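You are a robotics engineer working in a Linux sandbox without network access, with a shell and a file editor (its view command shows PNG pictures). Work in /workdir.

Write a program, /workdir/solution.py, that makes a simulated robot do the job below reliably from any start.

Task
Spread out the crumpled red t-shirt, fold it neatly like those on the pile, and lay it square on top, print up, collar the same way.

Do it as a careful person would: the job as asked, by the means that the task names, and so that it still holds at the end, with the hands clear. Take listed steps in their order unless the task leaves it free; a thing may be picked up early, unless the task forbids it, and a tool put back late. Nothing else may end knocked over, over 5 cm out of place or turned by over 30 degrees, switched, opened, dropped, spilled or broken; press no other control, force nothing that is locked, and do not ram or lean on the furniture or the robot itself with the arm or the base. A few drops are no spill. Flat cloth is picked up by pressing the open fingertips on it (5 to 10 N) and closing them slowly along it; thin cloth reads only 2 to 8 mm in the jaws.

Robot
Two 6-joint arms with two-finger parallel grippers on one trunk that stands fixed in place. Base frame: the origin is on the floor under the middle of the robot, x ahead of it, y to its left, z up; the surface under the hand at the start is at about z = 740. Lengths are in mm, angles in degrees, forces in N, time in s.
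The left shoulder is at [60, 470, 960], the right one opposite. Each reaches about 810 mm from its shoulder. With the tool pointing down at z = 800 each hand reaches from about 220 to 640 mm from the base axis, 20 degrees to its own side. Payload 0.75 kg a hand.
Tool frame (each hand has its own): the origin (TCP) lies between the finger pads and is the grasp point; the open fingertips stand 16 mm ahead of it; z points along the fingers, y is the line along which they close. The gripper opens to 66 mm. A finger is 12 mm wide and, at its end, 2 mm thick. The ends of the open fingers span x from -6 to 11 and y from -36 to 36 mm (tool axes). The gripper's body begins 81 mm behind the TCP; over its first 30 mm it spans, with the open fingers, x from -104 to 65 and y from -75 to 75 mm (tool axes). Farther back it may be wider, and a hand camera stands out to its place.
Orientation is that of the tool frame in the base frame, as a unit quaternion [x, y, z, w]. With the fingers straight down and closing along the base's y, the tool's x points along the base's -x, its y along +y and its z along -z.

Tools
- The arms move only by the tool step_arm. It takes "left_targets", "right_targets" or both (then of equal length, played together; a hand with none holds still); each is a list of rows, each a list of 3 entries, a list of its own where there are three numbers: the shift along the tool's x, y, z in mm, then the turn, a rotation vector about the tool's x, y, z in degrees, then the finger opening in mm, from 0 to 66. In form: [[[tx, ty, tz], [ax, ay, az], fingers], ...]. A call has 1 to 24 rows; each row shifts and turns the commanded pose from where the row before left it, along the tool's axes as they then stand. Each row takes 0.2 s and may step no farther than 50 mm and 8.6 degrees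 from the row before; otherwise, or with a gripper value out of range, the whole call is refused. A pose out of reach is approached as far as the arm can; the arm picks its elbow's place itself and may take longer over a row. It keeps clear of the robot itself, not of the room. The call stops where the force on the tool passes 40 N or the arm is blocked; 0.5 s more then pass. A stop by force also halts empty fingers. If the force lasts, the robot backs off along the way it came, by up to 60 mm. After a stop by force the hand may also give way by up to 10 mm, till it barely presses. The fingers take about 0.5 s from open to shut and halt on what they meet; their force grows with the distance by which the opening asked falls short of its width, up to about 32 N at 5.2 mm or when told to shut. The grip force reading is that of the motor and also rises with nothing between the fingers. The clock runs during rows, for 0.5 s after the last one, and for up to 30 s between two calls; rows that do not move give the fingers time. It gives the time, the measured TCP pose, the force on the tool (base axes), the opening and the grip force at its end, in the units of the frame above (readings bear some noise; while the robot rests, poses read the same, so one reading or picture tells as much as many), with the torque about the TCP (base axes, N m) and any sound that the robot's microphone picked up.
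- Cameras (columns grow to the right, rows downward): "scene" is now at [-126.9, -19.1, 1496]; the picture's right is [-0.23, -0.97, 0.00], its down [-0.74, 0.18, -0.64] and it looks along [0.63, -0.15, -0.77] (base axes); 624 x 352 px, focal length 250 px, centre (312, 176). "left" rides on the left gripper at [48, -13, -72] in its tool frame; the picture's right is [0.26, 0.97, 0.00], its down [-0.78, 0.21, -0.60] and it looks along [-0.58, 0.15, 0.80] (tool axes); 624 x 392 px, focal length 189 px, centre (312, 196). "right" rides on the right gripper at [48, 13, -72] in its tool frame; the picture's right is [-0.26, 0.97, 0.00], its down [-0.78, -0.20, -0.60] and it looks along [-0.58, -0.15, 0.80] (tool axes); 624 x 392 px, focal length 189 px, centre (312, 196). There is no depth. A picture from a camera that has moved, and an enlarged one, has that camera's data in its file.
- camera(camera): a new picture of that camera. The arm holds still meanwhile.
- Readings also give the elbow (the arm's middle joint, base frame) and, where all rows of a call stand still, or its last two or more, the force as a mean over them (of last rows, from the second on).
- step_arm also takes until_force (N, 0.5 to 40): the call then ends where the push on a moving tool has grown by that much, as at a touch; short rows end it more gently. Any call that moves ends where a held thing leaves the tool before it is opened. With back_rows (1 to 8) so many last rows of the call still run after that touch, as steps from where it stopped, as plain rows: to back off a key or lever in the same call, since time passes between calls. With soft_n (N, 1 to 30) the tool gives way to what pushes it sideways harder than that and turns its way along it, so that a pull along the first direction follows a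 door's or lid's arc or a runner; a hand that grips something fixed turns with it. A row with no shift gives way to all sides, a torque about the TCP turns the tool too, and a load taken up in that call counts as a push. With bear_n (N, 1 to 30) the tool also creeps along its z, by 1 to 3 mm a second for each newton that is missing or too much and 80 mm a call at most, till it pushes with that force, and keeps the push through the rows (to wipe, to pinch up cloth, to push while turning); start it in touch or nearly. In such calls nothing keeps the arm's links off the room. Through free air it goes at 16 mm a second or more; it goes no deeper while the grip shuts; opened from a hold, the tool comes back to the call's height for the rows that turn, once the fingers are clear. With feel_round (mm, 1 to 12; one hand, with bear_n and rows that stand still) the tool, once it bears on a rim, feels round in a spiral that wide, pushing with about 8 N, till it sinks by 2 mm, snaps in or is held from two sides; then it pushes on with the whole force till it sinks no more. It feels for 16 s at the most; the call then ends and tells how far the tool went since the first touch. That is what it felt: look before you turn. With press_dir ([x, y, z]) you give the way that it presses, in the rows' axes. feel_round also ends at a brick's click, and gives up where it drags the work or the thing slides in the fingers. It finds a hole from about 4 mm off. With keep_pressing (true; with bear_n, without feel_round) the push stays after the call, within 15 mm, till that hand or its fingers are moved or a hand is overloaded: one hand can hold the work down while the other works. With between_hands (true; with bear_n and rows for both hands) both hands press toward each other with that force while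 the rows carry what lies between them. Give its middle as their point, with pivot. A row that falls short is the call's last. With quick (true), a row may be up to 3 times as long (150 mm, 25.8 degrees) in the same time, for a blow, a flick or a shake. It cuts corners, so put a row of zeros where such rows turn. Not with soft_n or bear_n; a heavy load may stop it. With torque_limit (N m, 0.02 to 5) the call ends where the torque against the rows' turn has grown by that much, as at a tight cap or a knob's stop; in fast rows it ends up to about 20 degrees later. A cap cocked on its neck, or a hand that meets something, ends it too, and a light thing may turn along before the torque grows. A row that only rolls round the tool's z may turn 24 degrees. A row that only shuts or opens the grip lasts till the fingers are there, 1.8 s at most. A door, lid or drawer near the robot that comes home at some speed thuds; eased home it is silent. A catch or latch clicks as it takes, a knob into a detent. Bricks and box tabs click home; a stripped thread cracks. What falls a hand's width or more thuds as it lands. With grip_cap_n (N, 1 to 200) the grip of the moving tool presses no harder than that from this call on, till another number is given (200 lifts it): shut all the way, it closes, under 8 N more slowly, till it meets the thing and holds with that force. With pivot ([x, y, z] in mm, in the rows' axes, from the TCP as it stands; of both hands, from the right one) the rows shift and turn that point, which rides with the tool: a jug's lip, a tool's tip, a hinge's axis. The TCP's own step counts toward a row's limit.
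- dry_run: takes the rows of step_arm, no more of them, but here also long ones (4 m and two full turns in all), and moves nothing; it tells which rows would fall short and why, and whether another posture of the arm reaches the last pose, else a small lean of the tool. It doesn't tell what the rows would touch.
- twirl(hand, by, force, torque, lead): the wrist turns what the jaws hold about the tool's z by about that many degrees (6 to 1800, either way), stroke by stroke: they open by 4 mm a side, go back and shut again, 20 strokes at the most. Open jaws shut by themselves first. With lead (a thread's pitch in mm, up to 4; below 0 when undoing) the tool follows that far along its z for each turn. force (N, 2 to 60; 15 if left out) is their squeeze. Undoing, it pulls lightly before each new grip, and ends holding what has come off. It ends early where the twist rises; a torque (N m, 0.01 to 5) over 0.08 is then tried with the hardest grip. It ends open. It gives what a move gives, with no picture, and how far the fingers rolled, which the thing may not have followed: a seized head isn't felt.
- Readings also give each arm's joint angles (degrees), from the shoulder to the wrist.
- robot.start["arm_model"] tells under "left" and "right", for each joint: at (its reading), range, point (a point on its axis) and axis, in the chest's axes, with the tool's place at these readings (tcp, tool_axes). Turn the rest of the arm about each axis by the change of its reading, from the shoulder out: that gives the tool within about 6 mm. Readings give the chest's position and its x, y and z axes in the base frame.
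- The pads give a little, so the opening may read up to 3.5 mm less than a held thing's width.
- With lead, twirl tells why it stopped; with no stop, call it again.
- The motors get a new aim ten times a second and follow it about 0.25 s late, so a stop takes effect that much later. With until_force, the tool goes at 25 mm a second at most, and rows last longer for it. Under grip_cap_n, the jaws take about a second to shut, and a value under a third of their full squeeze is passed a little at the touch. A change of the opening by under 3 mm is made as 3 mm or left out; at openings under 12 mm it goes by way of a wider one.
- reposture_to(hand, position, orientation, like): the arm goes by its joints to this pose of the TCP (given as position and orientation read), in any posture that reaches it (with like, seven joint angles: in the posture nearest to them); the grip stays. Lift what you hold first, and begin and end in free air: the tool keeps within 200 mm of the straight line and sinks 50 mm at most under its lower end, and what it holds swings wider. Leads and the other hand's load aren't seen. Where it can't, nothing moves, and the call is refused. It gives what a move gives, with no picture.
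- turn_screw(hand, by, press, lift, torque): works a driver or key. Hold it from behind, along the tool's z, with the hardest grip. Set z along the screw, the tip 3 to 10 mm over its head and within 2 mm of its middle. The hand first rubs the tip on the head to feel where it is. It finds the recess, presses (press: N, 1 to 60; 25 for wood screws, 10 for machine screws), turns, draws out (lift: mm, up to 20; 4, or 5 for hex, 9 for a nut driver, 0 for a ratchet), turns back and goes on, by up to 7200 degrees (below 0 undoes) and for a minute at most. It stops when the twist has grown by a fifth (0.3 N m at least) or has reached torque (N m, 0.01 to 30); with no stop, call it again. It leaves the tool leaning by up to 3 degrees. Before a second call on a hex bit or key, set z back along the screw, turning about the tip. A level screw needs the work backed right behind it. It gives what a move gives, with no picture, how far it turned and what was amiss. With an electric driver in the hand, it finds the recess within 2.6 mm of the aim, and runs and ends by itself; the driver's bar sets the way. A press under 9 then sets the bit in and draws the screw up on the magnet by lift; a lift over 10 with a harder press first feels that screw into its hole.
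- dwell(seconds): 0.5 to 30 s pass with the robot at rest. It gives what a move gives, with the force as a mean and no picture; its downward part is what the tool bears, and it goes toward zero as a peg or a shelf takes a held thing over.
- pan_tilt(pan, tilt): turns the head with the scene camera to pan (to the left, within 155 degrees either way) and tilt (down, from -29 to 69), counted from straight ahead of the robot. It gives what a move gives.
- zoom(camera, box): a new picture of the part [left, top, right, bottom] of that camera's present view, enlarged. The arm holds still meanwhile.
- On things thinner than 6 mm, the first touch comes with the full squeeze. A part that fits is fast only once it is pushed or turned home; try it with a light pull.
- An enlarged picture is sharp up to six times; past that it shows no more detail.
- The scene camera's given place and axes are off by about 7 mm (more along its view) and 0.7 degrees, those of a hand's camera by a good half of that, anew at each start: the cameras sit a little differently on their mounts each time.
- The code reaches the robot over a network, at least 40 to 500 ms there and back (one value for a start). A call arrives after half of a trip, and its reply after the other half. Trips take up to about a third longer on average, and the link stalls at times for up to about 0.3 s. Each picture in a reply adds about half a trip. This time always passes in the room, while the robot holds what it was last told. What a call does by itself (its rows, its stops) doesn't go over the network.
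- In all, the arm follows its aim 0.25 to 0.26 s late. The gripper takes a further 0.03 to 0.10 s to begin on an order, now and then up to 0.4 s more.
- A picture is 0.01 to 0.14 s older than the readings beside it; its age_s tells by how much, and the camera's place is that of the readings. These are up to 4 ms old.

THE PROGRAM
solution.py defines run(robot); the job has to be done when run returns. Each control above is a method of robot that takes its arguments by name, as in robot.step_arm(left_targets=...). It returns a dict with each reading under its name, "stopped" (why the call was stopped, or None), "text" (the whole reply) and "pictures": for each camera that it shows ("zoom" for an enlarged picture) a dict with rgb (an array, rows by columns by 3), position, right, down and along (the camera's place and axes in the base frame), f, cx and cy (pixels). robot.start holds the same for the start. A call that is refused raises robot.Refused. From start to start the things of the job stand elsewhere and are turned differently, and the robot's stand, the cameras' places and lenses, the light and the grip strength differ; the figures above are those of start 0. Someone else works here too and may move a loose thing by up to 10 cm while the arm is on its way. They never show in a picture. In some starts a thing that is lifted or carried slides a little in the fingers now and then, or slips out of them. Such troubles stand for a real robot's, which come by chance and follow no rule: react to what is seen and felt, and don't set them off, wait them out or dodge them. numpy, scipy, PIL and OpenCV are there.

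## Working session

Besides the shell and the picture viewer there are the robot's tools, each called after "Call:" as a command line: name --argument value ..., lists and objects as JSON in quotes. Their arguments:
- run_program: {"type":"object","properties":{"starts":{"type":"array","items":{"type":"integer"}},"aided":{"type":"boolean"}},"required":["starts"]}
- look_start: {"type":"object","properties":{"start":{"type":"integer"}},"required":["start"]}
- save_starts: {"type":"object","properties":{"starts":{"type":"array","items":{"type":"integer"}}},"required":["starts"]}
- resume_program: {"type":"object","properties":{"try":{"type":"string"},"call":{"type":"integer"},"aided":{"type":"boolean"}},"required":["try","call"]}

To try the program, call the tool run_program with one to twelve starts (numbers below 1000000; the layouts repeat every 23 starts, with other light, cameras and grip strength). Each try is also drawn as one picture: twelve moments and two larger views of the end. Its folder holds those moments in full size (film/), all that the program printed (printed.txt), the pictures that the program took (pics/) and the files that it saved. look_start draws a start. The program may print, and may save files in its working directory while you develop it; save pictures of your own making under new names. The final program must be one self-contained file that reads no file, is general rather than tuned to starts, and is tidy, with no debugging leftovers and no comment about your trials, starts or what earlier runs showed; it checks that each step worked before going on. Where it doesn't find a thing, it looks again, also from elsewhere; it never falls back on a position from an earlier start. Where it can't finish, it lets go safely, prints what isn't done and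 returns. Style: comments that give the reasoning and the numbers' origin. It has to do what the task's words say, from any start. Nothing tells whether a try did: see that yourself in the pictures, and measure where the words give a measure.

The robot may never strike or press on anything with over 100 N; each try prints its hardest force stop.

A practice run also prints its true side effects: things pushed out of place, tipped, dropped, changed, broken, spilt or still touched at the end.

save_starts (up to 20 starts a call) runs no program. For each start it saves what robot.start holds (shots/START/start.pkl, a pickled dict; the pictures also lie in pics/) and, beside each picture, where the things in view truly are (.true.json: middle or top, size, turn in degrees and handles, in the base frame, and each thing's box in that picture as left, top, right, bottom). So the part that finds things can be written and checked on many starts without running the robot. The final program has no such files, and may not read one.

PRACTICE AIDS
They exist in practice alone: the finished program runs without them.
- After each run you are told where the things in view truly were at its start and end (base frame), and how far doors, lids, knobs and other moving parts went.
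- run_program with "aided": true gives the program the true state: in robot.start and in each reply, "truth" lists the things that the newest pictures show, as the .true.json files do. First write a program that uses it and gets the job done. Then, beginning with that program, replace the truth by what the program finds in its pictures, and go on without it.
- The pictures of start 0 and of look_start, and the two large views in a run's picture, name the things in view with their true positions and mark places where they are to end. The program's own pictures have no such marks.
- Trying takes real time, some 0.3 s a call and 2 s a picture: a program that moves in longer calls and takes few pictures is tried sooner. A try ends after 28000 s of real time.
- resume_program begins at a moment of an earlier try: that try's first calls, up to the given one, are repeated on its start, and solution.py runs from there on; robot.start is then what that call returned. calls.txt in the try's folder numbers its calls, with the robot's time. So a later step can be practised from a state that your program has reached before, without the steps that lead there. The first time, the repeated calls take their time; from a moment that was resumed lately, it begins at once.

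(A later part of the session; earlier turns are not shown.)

```bash
cd /workdir && ls && cat build.sh final.sh && wc -l src/*.py && cat src/a_doc.py src/a_motion.py
```

```text
__pycache__
build.sh
exp
final.sh
pics
runs
shots
solution.py
src
start0
tools
view
#!/bin/bash
cd /workdir; cat src/[a-c]_*.py src/dev_log.py exp/$1.py > solution.py; python -m py_compile solution.py
#!/bin/bash
cd /workdir; cat src/[a-c]_*.py | grep -v '#DEV$' > solution.py; python -m py_compile solution.py
   13 src/a_doc.py
  228 src/a_motion.py
  283 src/b_vision.py
  660 src/c_job.py
   46 src/dev_log.py
 1230 total
"""Spread out the red t-shirt, fold it like those on the pile and lay it square on top.

1. The heap is hung from a corner and from the end that then trails, and laid out by this diagonal.
   That leaves neck and shoulders flat.
2. Hung from its shoulders, the shirt is laid out print down, with its collar toward the robot.
3. The sleeves are folded in and take the sides with them; the sides are drawn further in at the hem.
4. The shoulders are brought over the hem, which turns the print up and the collar away from the robot.
5. The packet keeps its shape only when carried by both sides, and the left hand does not reach the pile.
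   So the pile is slid nearer, gets the packet, and is slid back to its place.

Every step begins with a look that checks the step before. Lengths are in mm and angles in degrees,
in the robot's base frame.
"""
from collections import namedtuple
from contextlib import suppress

import cv2
import numpy as np
from scipy import ndimage
from scipy.spatial.transform import Rotation as Rot

LEFT, RIGHT = 'left', 'right'
HANDS = (LEFT, RIGHT)
SIDE = {LEFT: 1, RIGHT: -1}          # sign of y on each hand's own side
OTHER = {LEFT: RIGHT, RIGHT: LEFT}
SHOULDER = {hand: np.array([60., 470 * SIDE[hand], 960]) for hand in HANDS}
TABLE = 740.
TIP = np.array([3., 0, 15])          # middle of the fingertips, in the tool frame
DOWN = Rot.from_quat([0, 1, 0, 0])   # fingers down, closing along the base's y


class Setback(Exception):
    """A step did not work out; it is tried again from what is then seen."""


class Spoilt(Setback):
    """The shirt does not lie as this step needs it, and has to be spread out anew."""


def vec(*parts):
    return np.hstack(parts).astype(float)


def unit(v):
    return v / np.linalg.norm(v)


def direction(degrees):
    return np.array([np.cos(np.radians(degrees)), np.sin(np.radians(degrees))])


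def bearing(v):
    return np.degrees(np.arctan2(v[1], v[0]))


def wrap(degrees, period=360):
    return (degrees + period / 2) % period - period / 2


# ---------------------------------------------------------------- the arms

def radial(hand, point):
    """Heading from the hand's shoulder to a point."""
    return bearing(np.asarray(point)[:2] - SHOULDER[hand][:2])


def attitude(yaw, lean=0, toward=None):
    """Fingers down and closing across the heading yaw, then leant so that they point toward a heading."""
    axis = vec(direction((yaw if toward is None else toward) - 90), 0)
    return Rot.from_rotvec(axis * np.radians(lean)) * Rot.from_euler('z', yaw, degrees=True) * DOWN


def lean_of(rot):
    return np.degrees(np.arccos(np.clip(-rot.apply([0, 0, 1])[2], -1, 1)))


def steepest(tip):
    """The lean at which the gripper's body (65 mm to the side, 97 mm behind the tips) is 15 mm over the table."""
    return np.interp(tip[2] - TABLE, [0, 30, 70, 300], [46, 55, 66, 82])


def spare_reach(hand, tip, rot):
    """Reach left over at a pose, in mm.

    From the arm model: upper arm 306, forearm 300, wrist to TCP 200. The shoulder stops with the
    elbow 302 out and 46 up, so below that only the forearm reaches on.
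    """
    wrist = tip - rot.apply(TIP + [0, 0, 200]) - SHOULDER[hand]
    out = np.hypot(wrist[0], wrist[1])
    if wrist[2] > 90:
        return 603 - np.hypot(out, wrist[2])
    return 300 - np.hypot(max(out - 302, 0), wrist[2] - 46)


Goal = namedtuple('Goal', 'tip rot gap', defaults=(None, None, None))   # None: as before


def in_air(hand, tip, yaw=None, gap=None, lean=0, toward=None):
    """A goal that leans outward just as far as the reach asks; leaning in the arm's plane spares the wrist."""
    tip = vec(tip)
    out = radial(hand, tip)
    leans = np.arange(min(lean, steepest(tip)), steepest(tip) + 1, 2)
    rots = [attitude(out if yaw is None else yaw, each, out if toward is None else toward) for each in leans]
    spare = np.array([spare_reach(hand, tip, rot) for rot in rots])
    best = np.argmax(np.minimum(spare, 20))
    if spare[best] < 8:      # beyond reach: stop short in x, which keeps the hands' distance in y
        return in_air(hand, tip - [4, 0, 0], yaw, gap, lean, toward) if tip[0] > 250 else Goal(tip, rots[best], gap)
    return Goal(tip, rots[best], gap)


def within_reach(hand, goal, bias):
    """The goal, leant outward by as little as keeps the wrist in reach; if that won't do, drawn in as well."""
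    out, read = radial(hand, goal.tip), goal.tip - bias
    rots = [attitude(0, more, out) * DOWN.inv() * goal.rot for more in range(0, 40, 2)]
    rots = rots[:1] + [rot for rot in rots if lean_of(rot) <= steepest(goal.tip)]
    rot = max(rots, key=lambda each: min(spare_reach(hand, read, each), 7))
    return Goal(goal.tip - vec(direction(out), 0) * max(5 - spare_reach(hand, read, rot), 0), rot, goal.gap)


def on_table(hand, point, yaw=None, lean=0):
    """A goal with both fingertips on a point of the table, as near the wished yaw as reach allows; else None."""
    tip, out = vec(point, TABLE), radial(hand, point)
    if tip[0] < 245:         # the gripper would meet the robot's own plate, which ends at x = 185
        return None
    yaw = out if yaw is None else out + wrap(yaw - out)
    for turned in np.linspace(yaw, out, 10):
        for leant in range(lean, 45, 2):
            # Both fingertips still press if the jaws tilt sideways by up to 5 degrees.
            skew = np.degrees(np.arcsin(min(5 / max(leant, 1), 1)))
            rot = attitude(turned, leant, turned + np.clip(out - turned, -skew, skew))
            if spare_reach(hand, tip, rot) > 8:
                return Goal(tip, rot)
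    return None


class Arms:
    """Moves the fingertips along straight lines between goals given in the base frame."""

    def __init__(self, robot):
        self.robot = robot
        self.reading = robot.start
        self.bias = {hand: np.zeros(3) for hand in HANDS}
        self.asked = {}                  # the goals as they were sent
        self.wished = {}                 # the attitudes before any lean was added for reach
        for hand in HANDS:
            self.take_as_asked(hand, 0 if self.reading[hand + '_grip_force'] > 2 else min(self.gap(hand), 66))

    def take_as_asked(self, hand, gap):
        self.asked[hand], self.wished[hand] = Goal(self.tip(hand), self.rot(hand), gap), self.rot(hand)

    def rot(self, hand):
        return Rot.from_quat(self.reading[hand + '_orientation'])

    def tip(self, hand):
        return vec(self.reading[hand + '_position']) + self.rot(hand).apply(TIP) + self.bias[hand]

    def yaw(self, hand):
        """The heading across which the fingers were last told to close."""
        return bearing(self.asked[hand].rot.apply([0, 1, 0])) - 90

    def correct(self, hand, by):
        """Note that the fingertips truly stand this much off from where they are read."""
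        self.bias[hand] += by
        self.asked[hand] = self.asked[hand]._replace(tip=self.asked[hand].tip + by)

    def gap(self, hand):
        return self.reading[hand + '_finger_gap']

    def lag(self, hand):
        """How far the soft joints leave the fingertips from where they were sent."""
        return self.tip(hand) - self.asked[hand].tip

    def upward_force(self, hand):
        return self.reading[hand + '_contact_force'][2]

    def give(self, hand):
        """How far the arm yields to a newton from below: as a cantilever does, 1.4 mm at 650 from the shoulder."""
        return 1.4 * (np.linalg.norm((self.tip(hand) - SHOULDER[hand])[:2]) / 650) ** 3

    def has_shut(self, hand):
        return self.reading[hand + '_grip_force'] > 4

    def holds(self, hand):
        """Empty jaws read 0; the shirt's two layers read 1 mm, and 2 when doubled."""
        return self.asked[hand].gap == 0 and self.gap(hand) > 0.15

    def move(self, *ways, step=45):
        """Pass through the ways, each a dict of hand: Goal, in rows of at most step mm and 7.5 degrees."""
        hands = [hand for hand in HANDS if any(hand in way for way in ways)]
        track = [{hand: self.asked[hand] for hand in hands}]
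        for way in ways:
            begin = track[-1]
            end = {}
            for hand in hands:
                # A lean added for reach is not kept: on the way back it would take the wrist through its dead point.
                before = begin[hand]._replace(rot=self.wished[hand])
                goal = Goal(*(old if new is None else new for new, old in zip(way.get(hand, Goal()), before)))
                end[hand], self.wished[hand] = within_reach(hand, goal, self.bias[hand]), goal.rot
            shift = {hand: end[hand].tip - begin[hand].tip for hand in hands}
            turn = {hand: (begin[hand].rot.inv() * end[hand].rot).as_rotvec() for hand in hands}
            count = int(np.ceil(max(max(np.linalg.norm(shift[hand]) / step,
                                        np.degrees(np.linalg.norm(turn[hand])) / 7.5, 1) for hand in hands)))
            for part in np.arange(1, count + 1) / count:
                track.append({hand: Goal(begin[hand].tip + part * shift[hand],
                                         begin[hand].rot * Rot.from_rotvec(part * turn[hand]), end[hand].gap)
                              for hand in hands})
        for first in range(0, len(track) - 1, 24):
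            self.play(track[first:first + 25])

    def play(self, track):
        """One call of step_arm from the first pose of the track to its last."""
        rows = {}
        for hand in track[0]:
            poses = [(goal.tip - goal.rot.apply(TIP), goal.rot, goal.gap) for goal in (each[hand] for each in track)]
            rows[hand + '_targets'] = [
                [rot0.inv().apply(place - place0).tolist(), (rot0.inv() * rot).as_rotvec(degrees=True).tolist(), float(gap)]
                for (place0, rot0, _), (place, rot, gap) in zip(poses, poses[1:])]
        self.reading = self.robot.step_arm(**rows)
        self.asked.update(track[-1])
        stopped = self.reading['stopped']
        if stopped or 'out of reach' in self.reading['text'] or any(np.linalg.norm(self.lag(hand)) > 50 for hand in track[0]):
            # The call ended early for both hands, so later rows start from where they stand.
            reached = 1 + np.argmin([sum(np.linalg.norm(each[hand].tip - self.tip(hand)) for hand in each) for each in track[1:]])
            for hand in track[0]:
                self.take_as_asked(hand, track[reached][hand].gap)
            # Open fingers that press hard count as holding something, which seems lost as soon as they ease off.
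            if not (stopped and 'left the tool' in stopped and all(goal.gap > 0 for goal in track[0].values())):
                raise Setback('a move ended early: %s' % (stopped or 'out of reach'))
            self.move(*track[reached:])

    def unwind(self, hand):
        """Go aside joint by joint, which frees a wrist that has come to its stop."""
        goal = self.aside(hand)
        self.reading = self.robot.reposture_to(hand=hand, position=(goal.tip - goal.rot.apply(TIP)).tolist(),
                                               orientation=goal.rot.as_quat().tolist(), like=[0, -20, 0, 123, 0, 77, 0])
        self.take_as_asked(hand, self.asked[hand].gap)

    @staticmethod
    def aside(hand):
        """Beside the work and out of the scene camera's way."""
        return Goal(vec(300, 470 * SIDE[hand], 980), attitude(0), 40)
```

```bash
cd /workdir && cat src/b_vision.py
```

```text
# ---------------------------------------------------------------- pictures

CELL = 2.                            # mm to a pixel of a plan view
CORNER = np.array([190., -560])      # base x, y of a plan view's first pixel
PLAN = CORNER + CELL * np.moveaxis(np.indices((300, 540)), 0, -1)   # base x, y of every pixel


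class Picture:
    """A picture with its camera; fix turns the camera's axes by what calibration has found."""

    def __init__(self, data, fix=Rot.identity()):
        self.rgb = np.ascontiguousarray(data['rgb'])
        self.place = vec(data['position'])
        self.axes = fix.apply([data['right'], data['down'], data['along']])
        self.focal, self.centre = data['f'], vec(data['cx'], data['cy'])

    def project(self, points):
        seen = (np.asarray(points, float) - self.place) @ self.axes.T
        return self.centre + self.focal * seen[..., :2] / seen[..., 2:]

    def ray(self, pixel):
        return unit(vec((pixel - self.centre) / self.focal, 1) @ self.axes)

    def sample(self, points):
        """The colours seen at a grid of points; black outside the picture."""
        pixels = (self.project(points) - 0.5).astype(np.float32)
        return cv2.remap(self.rgb, pixels[..., 0], pixels[..., 1], cv2.INTER_LINEAR)

    def plan(self, height):
        """The picture as seen from straight above, true for what lies at this height."""
        return self.sample(np.dstack([PLAN, np.full(PLAN.shape[:2], height)]))


def channels(rgb):
    return np.moveaxis(cv2.GaussianBlur(rgb.astype(np.float32), (0, 0), 0.7), -1, 0)


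def is_red(rgb):
    """In any light the shirt's green lies a tenth of the way from its blue to its red, the wood's half way."""
    red, green, blue = channels(rgb)
    return (red > 30) & (green < 0.76 * red) & (green - blue < 0.29 * (red - blue))


def is_green(rgb):
    red, green, blue = channels(rgb)
    return (green > 25) & (green > 1.05 * red) & (green > 1.12 * blue)


def disc(radius):
    return cv2.getStructuringElement(cv2.MORPH_ELLIPSE, (2 * radius + 1,) * 2)


def opened(mask, radius):
    return cv2.morphologyEx(mask.astype(np.uint8), cv2.MORPH_OPEN, disc(radius)) > 0


def closed(mask, radius):
    return cv2.morphologyEx(mask.astype(np.uint8), cv2.MORPH_CLOSE, disc(radius)) > 0


def largest(mask):
    labels, count = ndimage.label(mask)
    return labels == 1 + np.argmax(np.bincount(labels.ravel())[1:]) if count else mask


def area(mask):
    return mask.sum() * CELL ** 2


def at_points(plan, points):
    """A plan view's values at base x, y."""
    index = (np.asarray(points, float) - CORNER) / CELL
    return ndimage.map_coordinates(plan, np.moveaxis(np.atleast_2d(index), -1, 0), float, order=1, mode='nearest')


def outline(mask):
    """The outer boundary of a plan mask, in base x, y."""
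    contours, _ = cv2.findContours(mask.astype(np.uint8), cv2.RETR_EXTERNAL, cv2.CHAIN_APPROX_NONE)
    return CORNER + CELL * max(contours, key=len)[:, 0, ::-1]


def shirt_in(rgb):
    """Masks of the shirt and of its green print; green that lies mostly outside the red's hull is something else."""
    labels, _ = ndimage.label(opened(is_red(rgb), 1))
    sizes = np.bincount(labels.ravel(), labels.ravel() > 0)
    red = (sizes > max(0.08 * sizes.max(), 0))[labels]       # an arm may cut the shirt in two
    printed, hull = np.zeros_like(red), np.zeros(red.shape, np.uint8)
    if red.any():
        cv2.fillConvexPoly(hull, cv2.convexHull(np.argwhere(red)[:, ::-1]), 1)
    labels, _ = ndimage.label(closed(is_green(rgb), 3) & ~red)
    for label in np.flatnonzero(np.bincount(labels.ravel())[1:] > 12) + 1:
        if hull[labels == label].mean() > 0.7:
            printed |= labels == label
    return ndimage.binary_fill_holes(closed(red | printed, 2)), printed


class Frame:
    """A place and heading on the table: v runs along the heading, u to the left of it."""

    def __init__(self, origin, heading):
        self.origin, self.heading = vec(origin), wrap(heading)
        self.axes = np.array([direction(heading + 90), direction(heading)])

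    def place(self, u, v):
        return self.origin + np.stack(np.broadcast_arrays(u, v), -1) @ self.axes

    def local(self, points):
        return (points - self.origin) @ self.axes.T


# ---------------------------------------------------------------- the shirt

# Points of the flat shirt's outline, measured in plan views: u from the middle line, v from the hem.
HEM, SLEEVE_TIP, SEAM = vec(155, 0), vec(255, 320), vec(148, 390)
FLAT_AREA = 146000.


class Sight:
    """The shirt as one picture shows it on the table."""

    def __init__(self, picture, height=TABLE + 4):
        self.picture, self.height = picture, height
        plan = picture.plan(height)
        self.mask, self.printed = shirt_in(plan)
        self.cut_off = (ndimage.binary_dilation(self.mask, iterations=2) & ~plan.any(2)).any()
        inside = self.mask.astype(np.uint8)
        self.depth = CELL * (cv2.distanceTransform(inside, cv2.DIST_L2, 5)
                             - cv2.distanceTransform(1 - inside, cv2.DIST_L2, 5) + 0.5 - inside)

    def edge(self, start, way):
        """The last point with cloth on a ray of up to 300 mm; its start if there is none."""
        points = start + np.arange(300)[:, None] * way
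        return points[np.flatnonzero(vec(1, at_points(self.depth, points[1:])) > 0).max()]

    def sides(self, frame, vs):
        """The outline's left and right points, each as the median of those at these distances along a frame."""
        return np.array([np.median([self.edge(frame.place(0, v), sign * frame.axes[0]) for v in vs], 0) for sign in (1, -1)])

    def inward(self, point):
        """The way from a point toward the cloth around it."""
        around = PLAN[self.mask & (np.linalg.norm(PLAN - point, axis=2) < 30)]
        return unit(around.mean(0) - point + 1e-6) if len(around) else vec(0, 0)

    def within(self, point, depth):
        """The nearest point that lies so deep inside the outline."""
        deep = PLAN[self.depth >= min(depth, self.depth.max())]
        return deep[np.argmin(np.linalg.norm(deep - point, axis=1))]

    def walk(self, point, distances):
        """The points so far on along the outline: anticlockwise, or clockwise for negative distances."""
        edge = ndimage.gaussian_filter1d(outline(self.mask), 1.2, axis=0, mode='wrap')
        if cv2.contourArea(edge.astype(np.float32), oriented=True) < 0:
            edge = edge[::-1]
        edge = np.roll(edge, -np.argmin(np.linalg.norm(edge - point, axis=1)), 0)
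        gone = vec(0, np.cumsum(np.linalg.norm(np.diff(edge, axis=0), axis=1)))
        return np.stack([np.interp(distances, gone, each, period=gone[-1] + CELL) for each in edge.T], -1)

    def find_body(self):
        """Of a shirt with its hem away from the robot, the frame that runs from there midway between its sides."""
        cloth = PLAN[self.mask]
        line = Frame(cloth.mean(0) + [230, 0], 180)
        for _ in range(2):
            low, high = (self.sides(line, vs).mean(0) for vs in ((60, 80, 100), (160, 180, 200)))
            line = Frame(self.edge(high, unit(low - high + [1e-6, 0])), bearing(high - low))
        return line

    def find_neck(self):
        """The neckband's left and right end on such a shirt: two spikes, 98 to 116 apart, near the middle line's end."""
        body = self.find_body()
        along = np.arange(-200, 201, 2)
        edge = self.walk(self.edge(body.place(0, 250), body.axes[1]), along)

        def turn(reach):
            heading = bearing((np.roll(edge, -reach, 0) - edge).T)
            return wrap(heading - np.roll(heading, reach))

        # A spike turns sharply within 10 mm, and unlike a corner has turned back again within 32.
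        spike = np.minimum(turn(5) - 0.6 * np.maximum(turn(16), 0), 40)
        pairs = np.array([(first, first + apart) for apart in range(49, 59) for first in range(16, len(edge) - 16 - apart)])
        merit = spike[pairs].min(1) + 0.3 * spike[pairs].max(1) - 0.12 * abs(along[pairs].mean(1))
        return edge[pairs[merit.argmax()]]

    def find_seams(self):
        """For each hand, where a sleeve's seam meets the shoulder's edge; None if the shoulders do not show.

        Cloth bends but does not stretch, so a seam lies a known way along the outline: 100 from the neckband's end.
        """
        if area(self.mask) > 0.8 * FLAT_AREA:
            return {hand: self.walk(end, -100 * SIDE[hand]) for hand, end in zip(HANDS, self.find_neck())}
        # From a sleeve's tip that trails they lie 128 and up to 430 on; only that edge runs so far without a corner.
        edge, found = outline(self.mask), []
        for hand in HANDS:
            tip = edge[np.argmax(edge @ [-1, 0.7 * SIDE[hand]])]
            cuff, cut, near, neck, end, *beyond = self.walk(tip, SIDE[hand] * vec(-40, 40, 128, 200, 400, range(430, 330, -5)))
            sharp, straight, reach = np.linalg.norm([cuff - cut, neck - tip, end - tip], axis=1)
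            LOG('chain', hand, round(sharp), round(straight), round(reach))  #DEV
            if sharp < 68 and straight > 186 and reach > 342:
                # Ridges take up some of that way, but the other sleeve points straight away from the robot.
                far = next((point for point in beyond if point[0] < edge[:, 0].max() - 118), beyond[-1])
                found.append((reach, {hand: near, OTHER[hand]: far}))
        return max(found, key=lambda each: each[0])[1] if found else None


# ---------------------------------------------------------------- folded shirts

PILE_TOP = TABLE + 62                # three folded shirts of about 21 mm
PILE_SIZE = vec(175, 215)            # of its top face, across and along; the rounded edges add 7 all round
NEAT_SIZE = PILE_SIZE + 14
SEEN_SIZE = NEAT_SIZE - [0, 14]      # up to the middle of the collar, where fit_box puts the far side


def fit_box(mask, rough, straight=2):
    """Frame and size of the rectangle that a folded shirt fills, with a heading near a rough one.

    The heading is taken from so many of its sides, in the order right, left, near.
    """
    edge = outline(mask)

    def sides(heading):
        """Per side, the offsets of the outline's points along its middle part."""
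        local = Frame(edge.mean(0), heading).local(edge)
        part = 2 * (local - local.min(0)) / np.ptp(local, axis=0) - 1
        return [local[(abs(part[:, 1 - axis]) < 0.75) & (sign * part[:, axis] > 0.55), axis] for axis in (0, 1) for sign in (-1, 1)]

    def roughness(heading):
        return sum(abs(side - np.median(side)).mean() if len(side) else np.inf for side in sides(heading)[:straight])

    heading = min(rough + np.arange(-15, 15.1, 0.5), key=roughness)
    right, left, near, far = (np.median(side) if len(side) else 0 for side in sides(heading))
    low, high = vec(right, near), vec(left, far)
    return Frame(Frame(edge.mean(0), heading).place(*(low + high) / 2), heading), high - low


def sticks_out(mask, frame, size):
    """How far a mask passes the right, left and near side of a rectangle; at the far side stands the collar."""
    u, v = frame.local(outline(mask)).T
    return max(abs(u).max() - size[0] / 2, -v.min() - size[1] / 2)


def find_pile(picture):
    """The frame at the middle of the pile's top shirt, heading for its collar; None if it is not in full view."""
    plan = picture.plan(PILE_TOP - 8)     # the outline seen is that of the rounded edge, a little under the top
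    top = largest(opened(ndimage.binary_fill_holes(closed(largest(opened(is_green(plan), 2)), 1)), 6))
    if not 0.75 < area(top) / PILE_SIZE.prod() < 1.25:
        return None
    extent, angle = cv2.minAreaRect(outline(top).astype(np.float32))[1:]
    pile, size = fit_box(top, angle + (90 if extent[1] > extent[0] else 0))
    if abs(size - PILE_SIZE).max() > 22:
        return None
    # The print's pale dots and bow lie toward the fold, away from the collar.
    red = channels(plan)[0]
    pale = top & (red > 1.6 * np.median(red[top])) & (ndimage.distance_transform_edt(top) > 6)
    if pale.any() and pile.local(PLAN[pale])[:, 1].mean() > 0:
        return Frame(pile.origin, pile.heading + 180)
    return pile


# ---------------------------------------------------------------- the robot and the table in pictures

def find_fingertip(picture, empty, tip, rot):
    """The pixel of a shut gripper's tip, given the same view without it; None if it is not near where it is read."""
    expected = picture.project(tip)
    along = unit(expected - picture.project(tip - rot.apply([0, 0, 30])))
    now, before = channels(picture.rgb), channels(empty.rgb)
    # The black fingers leave under half of the light that the table or the shirt gave; their shadow leaves more.
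    nearby = np.hypot(*(np.indices(now.shape[1:]) - expected[::-1, None, None])) < 40
    finger = largest(nearby & (now[0] < 0.5 * before[0]))
    pixels = np.argwhere(finger)[:, ::-1] + 0.5
    if len(pixels) < 60:
        return None
    ahead = pixels @ along
    found = pixels[ahead > ahead.max() - 1.5].mean(0)
    return found if np.linalg.norm(found - expected) < 32 else None


def find_near_edge(sight):
    """The least x at which the table is seen: it ends there, or the robot's grey plate hides the rest."""
    red, _, blue = channels(sight.picture.plan(TABLE))
    free = (abs(PLAN[0, :, 1] - 60) < 230) & (sight.depth[:70].max(0) < -20)
    warmth = np.median((red - blue)[:70, free], axis=1)
    return PLAN[np.flatnonzero(vec(0, warmth) < 0.55 * np.median(warmth[50:])).max(), 0, 0]
```

```bash
cd /workdir && sed -n 1,330p src/c_job.py
```

```text
# ---------------------------------------------------------------- looking and handling

WORK_BOX = [200, -270, TABLE], [740, 380, TABLE + 20]
PILE_BOX = [190, -560, TABLE], [640, -110, PILE_TOP + 30]
WHOLE_BOX = [190, -560, TABLE], [790, 520, PILE_TOP]


class Worker:
    """The robot's eye and hands, and what it can do with cloth."""

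    def __init__(self, robot):
        self.robot, self.arms = robot, Arms(robot)
        self.fix = Rot.identity()
        self.view = None

    def turn_head(self, pan=0, tilt=45):
        self.robot.pan_tilt(pan=pan, tilt=tilt)
        self.view = Picture(self.robot.camera(camera='scene')['pictures']['scene'])

    def zoom(self, low, high):
        """An enlarged picture of the box between two corners."""
        pixels = self.view.project(np.array(np.meshgrid(*zip(low, high))).reshape(3, -1).T)
        size = vec(self.view.rgb.shape[1::-1])
        box = vec(np.clip(pixels.min(0), 0, size - 20), np.clip(pixels.max(0), 20, size))
        return Picture(self.robot.zoom(camera='scene', box=box.astype(int).tolist())['pictures']['zoom'], self.fix)

    def search(self, what, find, box):
        """What find makes of a picture of the box; failing that, of the whole table with the head turned about."""
        found = find(self.zoom(*box))
        if found is None:
            for pan, tilt in ((0, 45), (-25, 52), (25, 52), (0, 62)):
                self.turn_head(pan, tilt)
                found = find(self.zoom(*WHOLE_BOX))
                if found is not None:
                    break
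            self.turn_head()
        if found is None:
            raise Setback('%s is not in sight' % what)
        return found

    def find_shirt(self, height=TABLE + 4, box=WORK_BOX):
        def find(picture):
            sight = Sight(picture, height)
            return sight if area(sight.mask) > 0.1 * FLAT_AREA and not sight.cut_off else None

        return self.search('the red shirt', find, box)

    def glance(self, height=TABLE + 4):
        """As much of the shirt as shows past the hands."""
        sight = Sight(self.zoom(*WORK_BOX), height)
        if not sight.mask.any():
            raise Setback('the red shirt is hidden')
        return sight

    def calibrate(self):
        """Make the scene camera and the hands agree, by showing it the shut fingertips from the side."""
        arms = self.arms
        box = [250, -230, TABLE], [640, 230, TABLE + 100]
        empty = self.zoom(*box)
        shown = []
        for x in (310, 560, 400, 480):
            arms.move(*({hand: Goal(vec(x, 80 * SIDE[hand], z), attitude(-80 * SIDE[hand], 42), 0) for hand in HANDS}
                        for z in (870, 835)))
            picture = self.zoom(*box)
            for hand in HANDS:
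                pixel = find_fingertip(picture, empty, arms.tip(hand), arms.rot(hand))
                if pixel is not None:
                    shown.append((hand, arms.tip(hand) - picture.place, picture.ray(pixel)))
            if all(sum(whose == hand for whose, _, _ in shown) >= 2 for hand in HANDS):
                break
        if {whose for whose, _, _ in shown} == set(HANDS):
            # What the hands have in common is the camera's error; what is left over is each hand's own.
            self.fix = Rot.align_vectors([sum(unit(read) for _, read, _ in shown)], [sum(ray for _, _, ray in shown)])[0]
            for hand in HANDS:
                rays = [(read, self.fix.apply(ray)) for whose, read, ray in shown if whose == hand]
                arms.correct(hand, np.mean([ray * read[2] / ray[2] - read for read, ray in rays], 0))
        LOG('calibrated', len(shown), self.fix.as_rotvec(degrees=True).round(2), {h: b.round() for h, b in arms.bias.items()})  #DEV
        self.step_aside()

    def step_aside(self, *hands):
        """Up and apart first: hands that lean toward each other would meet if they were set upright there."""
        tips = {hand: self.arms.asked[hand].tip for hand in hands or HANDS}
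        self.arms.move({hand: Goal(tip + [0, 0, np.clip(830 - tip[2], 0, 90)]) for hand, tip in tips.items()},
                       {hand: Goal(vec(tip[0], tip[1] + 60 * SIDE[hand], max(tip[2], 890))) for hand, tip in tips.items()},
                       {hand: self.arms.aside(hand) for hand in tips})

    def pinch(self, goals, sight, gap=36, thick=3, sweep=0):
        """Pinch the cloth at each hand's goal; a hand that comes up empty tries again further into the cloth."""
        arms = self.arms
        if any(goal is None for goal in goals.values()):
            raise Spoilt('a hand does not reach the place to pinch')
        for attempt in range(3):
            arms.move({hand: Goal(goal.tip + [0, 0, 100], goal.rot, gap) for hand, goal in goals.items()},
                      {hand: Goal(goal.tip + [0, 0, 45 + (gap > 60) * 15]) for hand, goal in goals.items()})
            if attempt == 0 and area(opened(self.glance(sight.height).mask & (sight.depth < -14), 3)) > 900:
                raise Setback('the shirt has been moved')
            self.press_and_shut(goals, gap, thick, sweep)
            goals = {hand: goal._replace(tip=goal.tip + vec(8 * sight.inward(goal.tip[:2]), 0))
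                     for hand, goal in goals.items() if arms.gap(hand) < 0.45}
            if not goals:
                return
        raise Setback('the fingers get no hold of the cloth')

    def press_and_shut(self, goals, gap, thick, sweep):
        """Press the open fingertips on cloth so thick and shut them, sweeping by so much toward the other hand."""
        arms, force = self.arms, 10 if sweep else 7
        # Of jaws that lean sideways one finger touches first, and the hand has to sink by as much while they shut.
        sink = {hand: abs(goal.rot.apply([0, gap / 2, 0])[2]) for hand, goal in goals.items()}
        # The joints' lag and friction stay as they are for as long as the hands go on sinking.
        friction = {hand: arms.upward_force(hand) for hand in goals}
        give = {hand: arms.give(hand) for hand in goals}
        arms.move({hand: Goal(goal.tip - arms.lag(hand) + [0, 0, sink[hand] + thick - 3 * give[hand]]) for hand, goal in goals.items()},
                  step=25)
        for _ in range(6):
            push = {hand: arms.upward_force(hand) - friction[hand] for hand in goals}
            deeper = {hand: arms.asked[hand].tip - [0, 0, np.clip((force - push[hand]) * give[hand] + 2 * (push[hand] < 2), -8, 12)]
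                      for hand in goals}
            if min(push.values()) > 2.5:
                break
            arms.move({hand: Goal(tip) for hand, tip in deeper.items()})
        wait = {hand: Goal() for hand in goals}
        # A sweep keeps the outer finger on the table till it is under the lowest layer; the arm leads, as it follows late.
        stages = [(0, 0, gap)] + [(0.6, 0.25, gap), (1, 0.55, 0.75 * gap), (1, 0.85, 0.5 * gap)] * (sweep > 0) + [(1, 1.1, 0)]
        arms.move(*({hand: Goal(tip - [0, swept * sweep * SIDE[hand], sunk * (sink[hand] + 1)], gap=opening) for hand, tip in deeper.items()}
                    for swept, sunk, opening in stages), wait)
        for _ in range(2):       # the jaws begin late at times, and creep through a thick bunch
            if not all(arms.has_shut(hand) for hand in goals):
                arms.move(wait)

    def carry(self, *ways, step=45):
        self.arms.move(*ways, step=step)
        for hand in ways[-1]:
            if not self.arms.holds(hand):
                raise Setback('the cloth has slipped from the %s hand' % hand)

    def steer(self, *ways, step=35):
        """Carry through the ways one by one, each time allowing for the lag that the one before ended with."""
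        for way in ways:
            self.carry({hand: goal._replace(tip=goal.tip - np.clip(self.arms.lag(hand), -25, 25)) for hand, goal in way.items()},
                       step=step)

    def turn_over(self, paths, drop):
        """Carry each hand's pinch along an arc from one point to another, ending drop above the table."""
        def at(hand, angle):
            (begin, end), part = paths[hand], (1 - np.cos(angle)) / 2
            # A little flatter than a half circle, so that the flap never gets taut and pulls at the rest.
            height = max(0.34 * np.linalg.norm(end - begin), 30) * np.sin(angle) + drop * angle / np.pi
            return Goal(vec(begin + part * (end - begin), TABLE + height), self.arms.asked[hand].rot)

        self.carry(*({hand: at(hand, angle) for hand in paths} for angle in np.linspace(0, np.pi, 7)[1:]), step=35)

    def let_go(self, *hands):
        self.arms.move({hand: Goal(gap=30) for hand in hands})
        self.step_aside(*hands)

    def wipe_off(self, wipes, gap=24):
        """Let go on the move: the cloth's end stands upright in the jaws, and the trailing finger lays it flat."""
        tips = {hand: self.arms.asked[hand].tip for hand in wipes}
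        self.arms.move(*({hand: Goal(tips[hand] + vec(part * wipes[hand], up), gap=gap) for hand in wipes}
                         for part, up in ((0.05, 0), (0.2, 0), (0.55, 0), (1, 0), (1.1, 40))))
        self.step_aside(*wipes)


def pair(x, y, z, span, square=False):
    """Both hands abreast in the air, span apart; if square, closing along x and leaning straight ahead."""
    def goal(hand, ahead):
        tip = [ahead, y + SIDE[hand] * span / 2, z]
        return in_air(hand, tip, -90 * SIDE[hand], toward=0) if square else in_air(hand, tip)

    reached = min(goal(hand, x).tip[0] for hand in HANDS)
    return {hand: goal(hand, reached) for hand in HANDS}


def facing(frame, span, v, z, yaw):
    """Both hands side by side over a frame that heads away from the robot, each turned by yaw toward the other."""
    return {hand: in_air(hand, vec(frame.place(SIDE[hand] * span / 2, v), z), frame.heading - yaw * SIDE[hand],
                         lean=22, toward=frame.heading - 0.8 * yaw * SIDE[hand]) for hand in HANDS}


def astride(frame, span, v, z):
    """Both hands at the sides of such a frame, closing across it.

    Leaning apart keeps their 150 mm rails clear and the outer fingers low. Any more, the right rail would meet the pile.
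    """
    return {hand: Goal(vec(frame.place(SIDE[hand] * span / 2, v), z), attitude(frame.heading, lean, frame.heading + toward))
            for hand, lean, toward in ((LEFT, 35, -55), (RIGHT, 24, 66))}


# ---------------------------------------------------------------- the job

GRIP_U, GRIP_V = 146, 372            # where the shoulders are pinched: by the seams, 18 mm inside their edge
LENGTH = 415                         # from the hem to the shoulders, where these are folded
FOLD = 86                            # the side folds' distance from the middle line; they end up some 5 mm wider
MIDDLE = 38                          # y of the work: both arms reach well there, and the pile can come near
ROOM = PILE_SIZE[0] / 2 + 12 + SLEEVE_TIP[0]     # from the pile's middle to that of a spread shirt beside it


class Job(Worker):
    def __init__(self, robot):
        super().__init__(robot)
        self.home = self.pile = None     # the pile's frame where it belongs, and where it was last seen
        self.near = self.middle = 0      # where the table begins in x, and the y along which the work is done
        self.line = None                 # the shirt's frame: from the middle of its hem toward the robot
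        self.gathered = []               # where the fingers have left the cloth in a bunch, which only looks like a corner
        self.laid = False                # whether the shirt has been put on the pile
        self.beneath = None              # the pile's frame within that of the shirt on it
        self.restarts = 0

    def demand(self, met, what):
        """Begin anew if the shirt is not as it should be; after two new beginnings, make the best of it."""
        LOG('demand', what, met)  #DEV
        if not met and self.restarts < 2:
            raise Spoilt(what)

    def prepare(self):
        self.turn_head()
        self.step_aside()
        self.calibrate()
        self.near = find_near_edge(self.find_shirt())
        self.home = self.look_at_pile()
        LOG('pile', self.pile.origin, self.pile.heading, 'near', self.near); dump(self)  #DEV

    # ------------------------------------------------------------ the pile

    def look_at_pile(self, pushed=False):
        before = self.pile
        if self.laid:
            packet = self.look_on_pile()[1]      # the shirt hides the pile and rides on it
            self.pile = Frame(packet.place(*self.beneath.origin), packet.heading + self.beneath.heading)
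        else:
            self.pile = self.search('the pile', find_pile, PILE_BOX)
        if before and not pushed and np.linalg.norm(self.pile.origin - before.origin) > 40:
            # Someone else has moved it, so its place has moved too.
            self.home = Frame(self.home.origin + self.pile.origin - before.origin, self.home.heading)
        LOG('pile at', self.pile.origin.round(), round(self.pile.heading))  #DEV
        return self.pile

    def move_pile(self, goal, slack):
        """Slide the pile sideways till it is within slack of a frame: both open fingers push low on its bottom shirt."""
        arms, short = self.arms, 0
        for attempt in range(3):
            pile = self.pile
            miss = pile.local(goal.origin)[0]
            if abs(miss) < slack and abs(wrap(goal.heading - pile.heading)) < 20:
                return
            sign = np.sign(miss)
            short = np.clip(miss, -25, 25) + short if attempt and miss * short >= 0 else 0

            def at(frame, clear, z):
                point = frame.place(-sign * (NEAT_SIZE[0] / 2 + clear), 0)
                return {RIGHT: Goal(vec(point, z), attitude(frame.heading + 90 * sign, 35), 66)}

            # The table may end 50 mm beside the pile, and the tips truly stand up to 10 lower than they are read.
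            arms.move(at(pile, 45, 900), at(pile, 45, TABLE + 60), at(pile, 26, TABLE + 36))
            z = TABLE + 16 - arms.lag(RIGHT)[2]
            end = Frame(goal.place(short, 0), goal.heading)
            try:
                # The arm sinks by the joints' friction once it moves sideways, so it is sent a little higher.
                arms.move(at(pile, 22, z), at(pile, 7, z + 3), at(end, 0, z + 4), at(end, 0, z + 4), at(end, 26, z + 12), step=16)
                arms.move(at(end, 45, z + 36), at(end, 50, 900), {RIGHT: arms.aside(RIGHT)})
            except Setback:
                self.step_aside(RIGHT)
            self.look_at_pile(pushed=True)

    def take_off_pile(self):
        """If the shirt has come to lie on the pile, lift it straight off and put it on the table."""
        sight = self.find_shirt(PILE_TOP + 12, WHOLE_BOX)
        above = PLAN[(sight.depth > 14) & (abs(self.pile.local(PLAN)) < PILE_SIZE / 2 - 15).all(2)]
        if len(above):
            point = above[np.argmax(self.pile.local(above) @ [-1, 1])]
            self.pinch({RIGHT: Goal(vec(point, PILE_TOP), attitude(0))}, sight, thick=12)
            self.carry({RIGHT: in_air(RIGHT, vec(self.pile.origin, PILE_TOP + 470))})
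        self.laid, self.beneath = False, None
        if len(above):
            self.set_down()

    def make_room(self):
        """The pile has to stand a sleeve's length to the right of where the work is done."""
        self.look_at_pile()
        if self.pile.origin[1] > MIDDLE + 14 - ROOM:
            self.move_pile(Frame([self.home.origin[0], min(self.home.origin[1], MIDDLE - ROOM)], self.home.heading), 14)
        self.middle = max(self.pile.origin[1] + ROOM, MIDDLE)

    # ------------------------------------------------------------ spreading out

    def spread_out(self):
        """Work on the shirt till it lies flat and print down, with its collar toward the robot.

        Whatever trails when the shirt is laid down comes to lie flat, and gives the holds for the next lay.
        """
        self.take_off_pile()
        self.make_room()
        lays = 0
        for _ in range(8):
            sight = self.find_shirt()
            seams = sight.find_seams()
            LOG('spread', seams and {h: p.round() for h, p in seams.items()}, 'area', round(area(sight.mask) / FLAT_AREA, 2), 'print', area(sight.printed))  #DEV
            if seams and area(sight.printed) > 600:
                # Print up. Taken by a sleeve with the hand from the other side, it comes out the other way round.
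                tips = {hand: 1.4 * seams[OTHER[hand]] - 0.4 * seams[hand] for hand in HANDS}
                hand = min(HANDS, key=lambda each: np.linalg.norm(tips[each] - SHOULDER[each][:2]))
                self.shake_out(sight, hand, self.nearest_reached(hand, sight, tips[hand]))
                lays = 0
            elif self.lies_flat(sight, lenient=lays >= 2):
                return
            elif seams and lays < 3 and all(self.shoulder_goals(sight, seams).values()):
                self.lay_by_shoulders(sight, seams)
                lays += 1
            else:
                self.shake_out(sight, *self.sharpest_corner(sight))
                lays = 0
        raise Setback('the shirt does not come to lie flat')

    def lies_flat(self, sight, lenient=True):
        """Whether the shirt lies straight in its place and shows all its length and width; notes its middle line."""
        if area(sight.mask) < 0.86 * FLAT_AREA or area(sight.printed) > 600:
            return False
        body, neck = sight.find_body(), sight.find_neck()
        low, high = sight.sides(body, (40, 70, 100)), sight.sides(body, (160, 180, 200))
        up = unit(neck.mean(0) - low.mean(0))
        line = self.line = Frame(sight.edge(low.mean(0), -up), bearing(up))
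        u, v = line.local(outline(sight.mask)).T
        # Length, width at the hem and at the chest, and the shorter sleeve.
        shown = v.max(), np.linalg.norm(low[0] - low[1]), np.linalg.norm(high[0] - high[1]), min(u.max(), -u.min())
        # Out of its place, turned, bent at the chest, and twisted at the neck.
        amiss = (line.place(0, 200)[1] - self.middle, wrap(line.heading - 180), line.local(high.mean(0))[0],
                 wrap(bearing(neck[0] - neck[1]) + 90 - line.heading))
        LOG('line', line.origin.round(), round(line.heading, 1), 'shown', np.round(shown), 'amiss', np.round(amiss, 1))  #DEV
```

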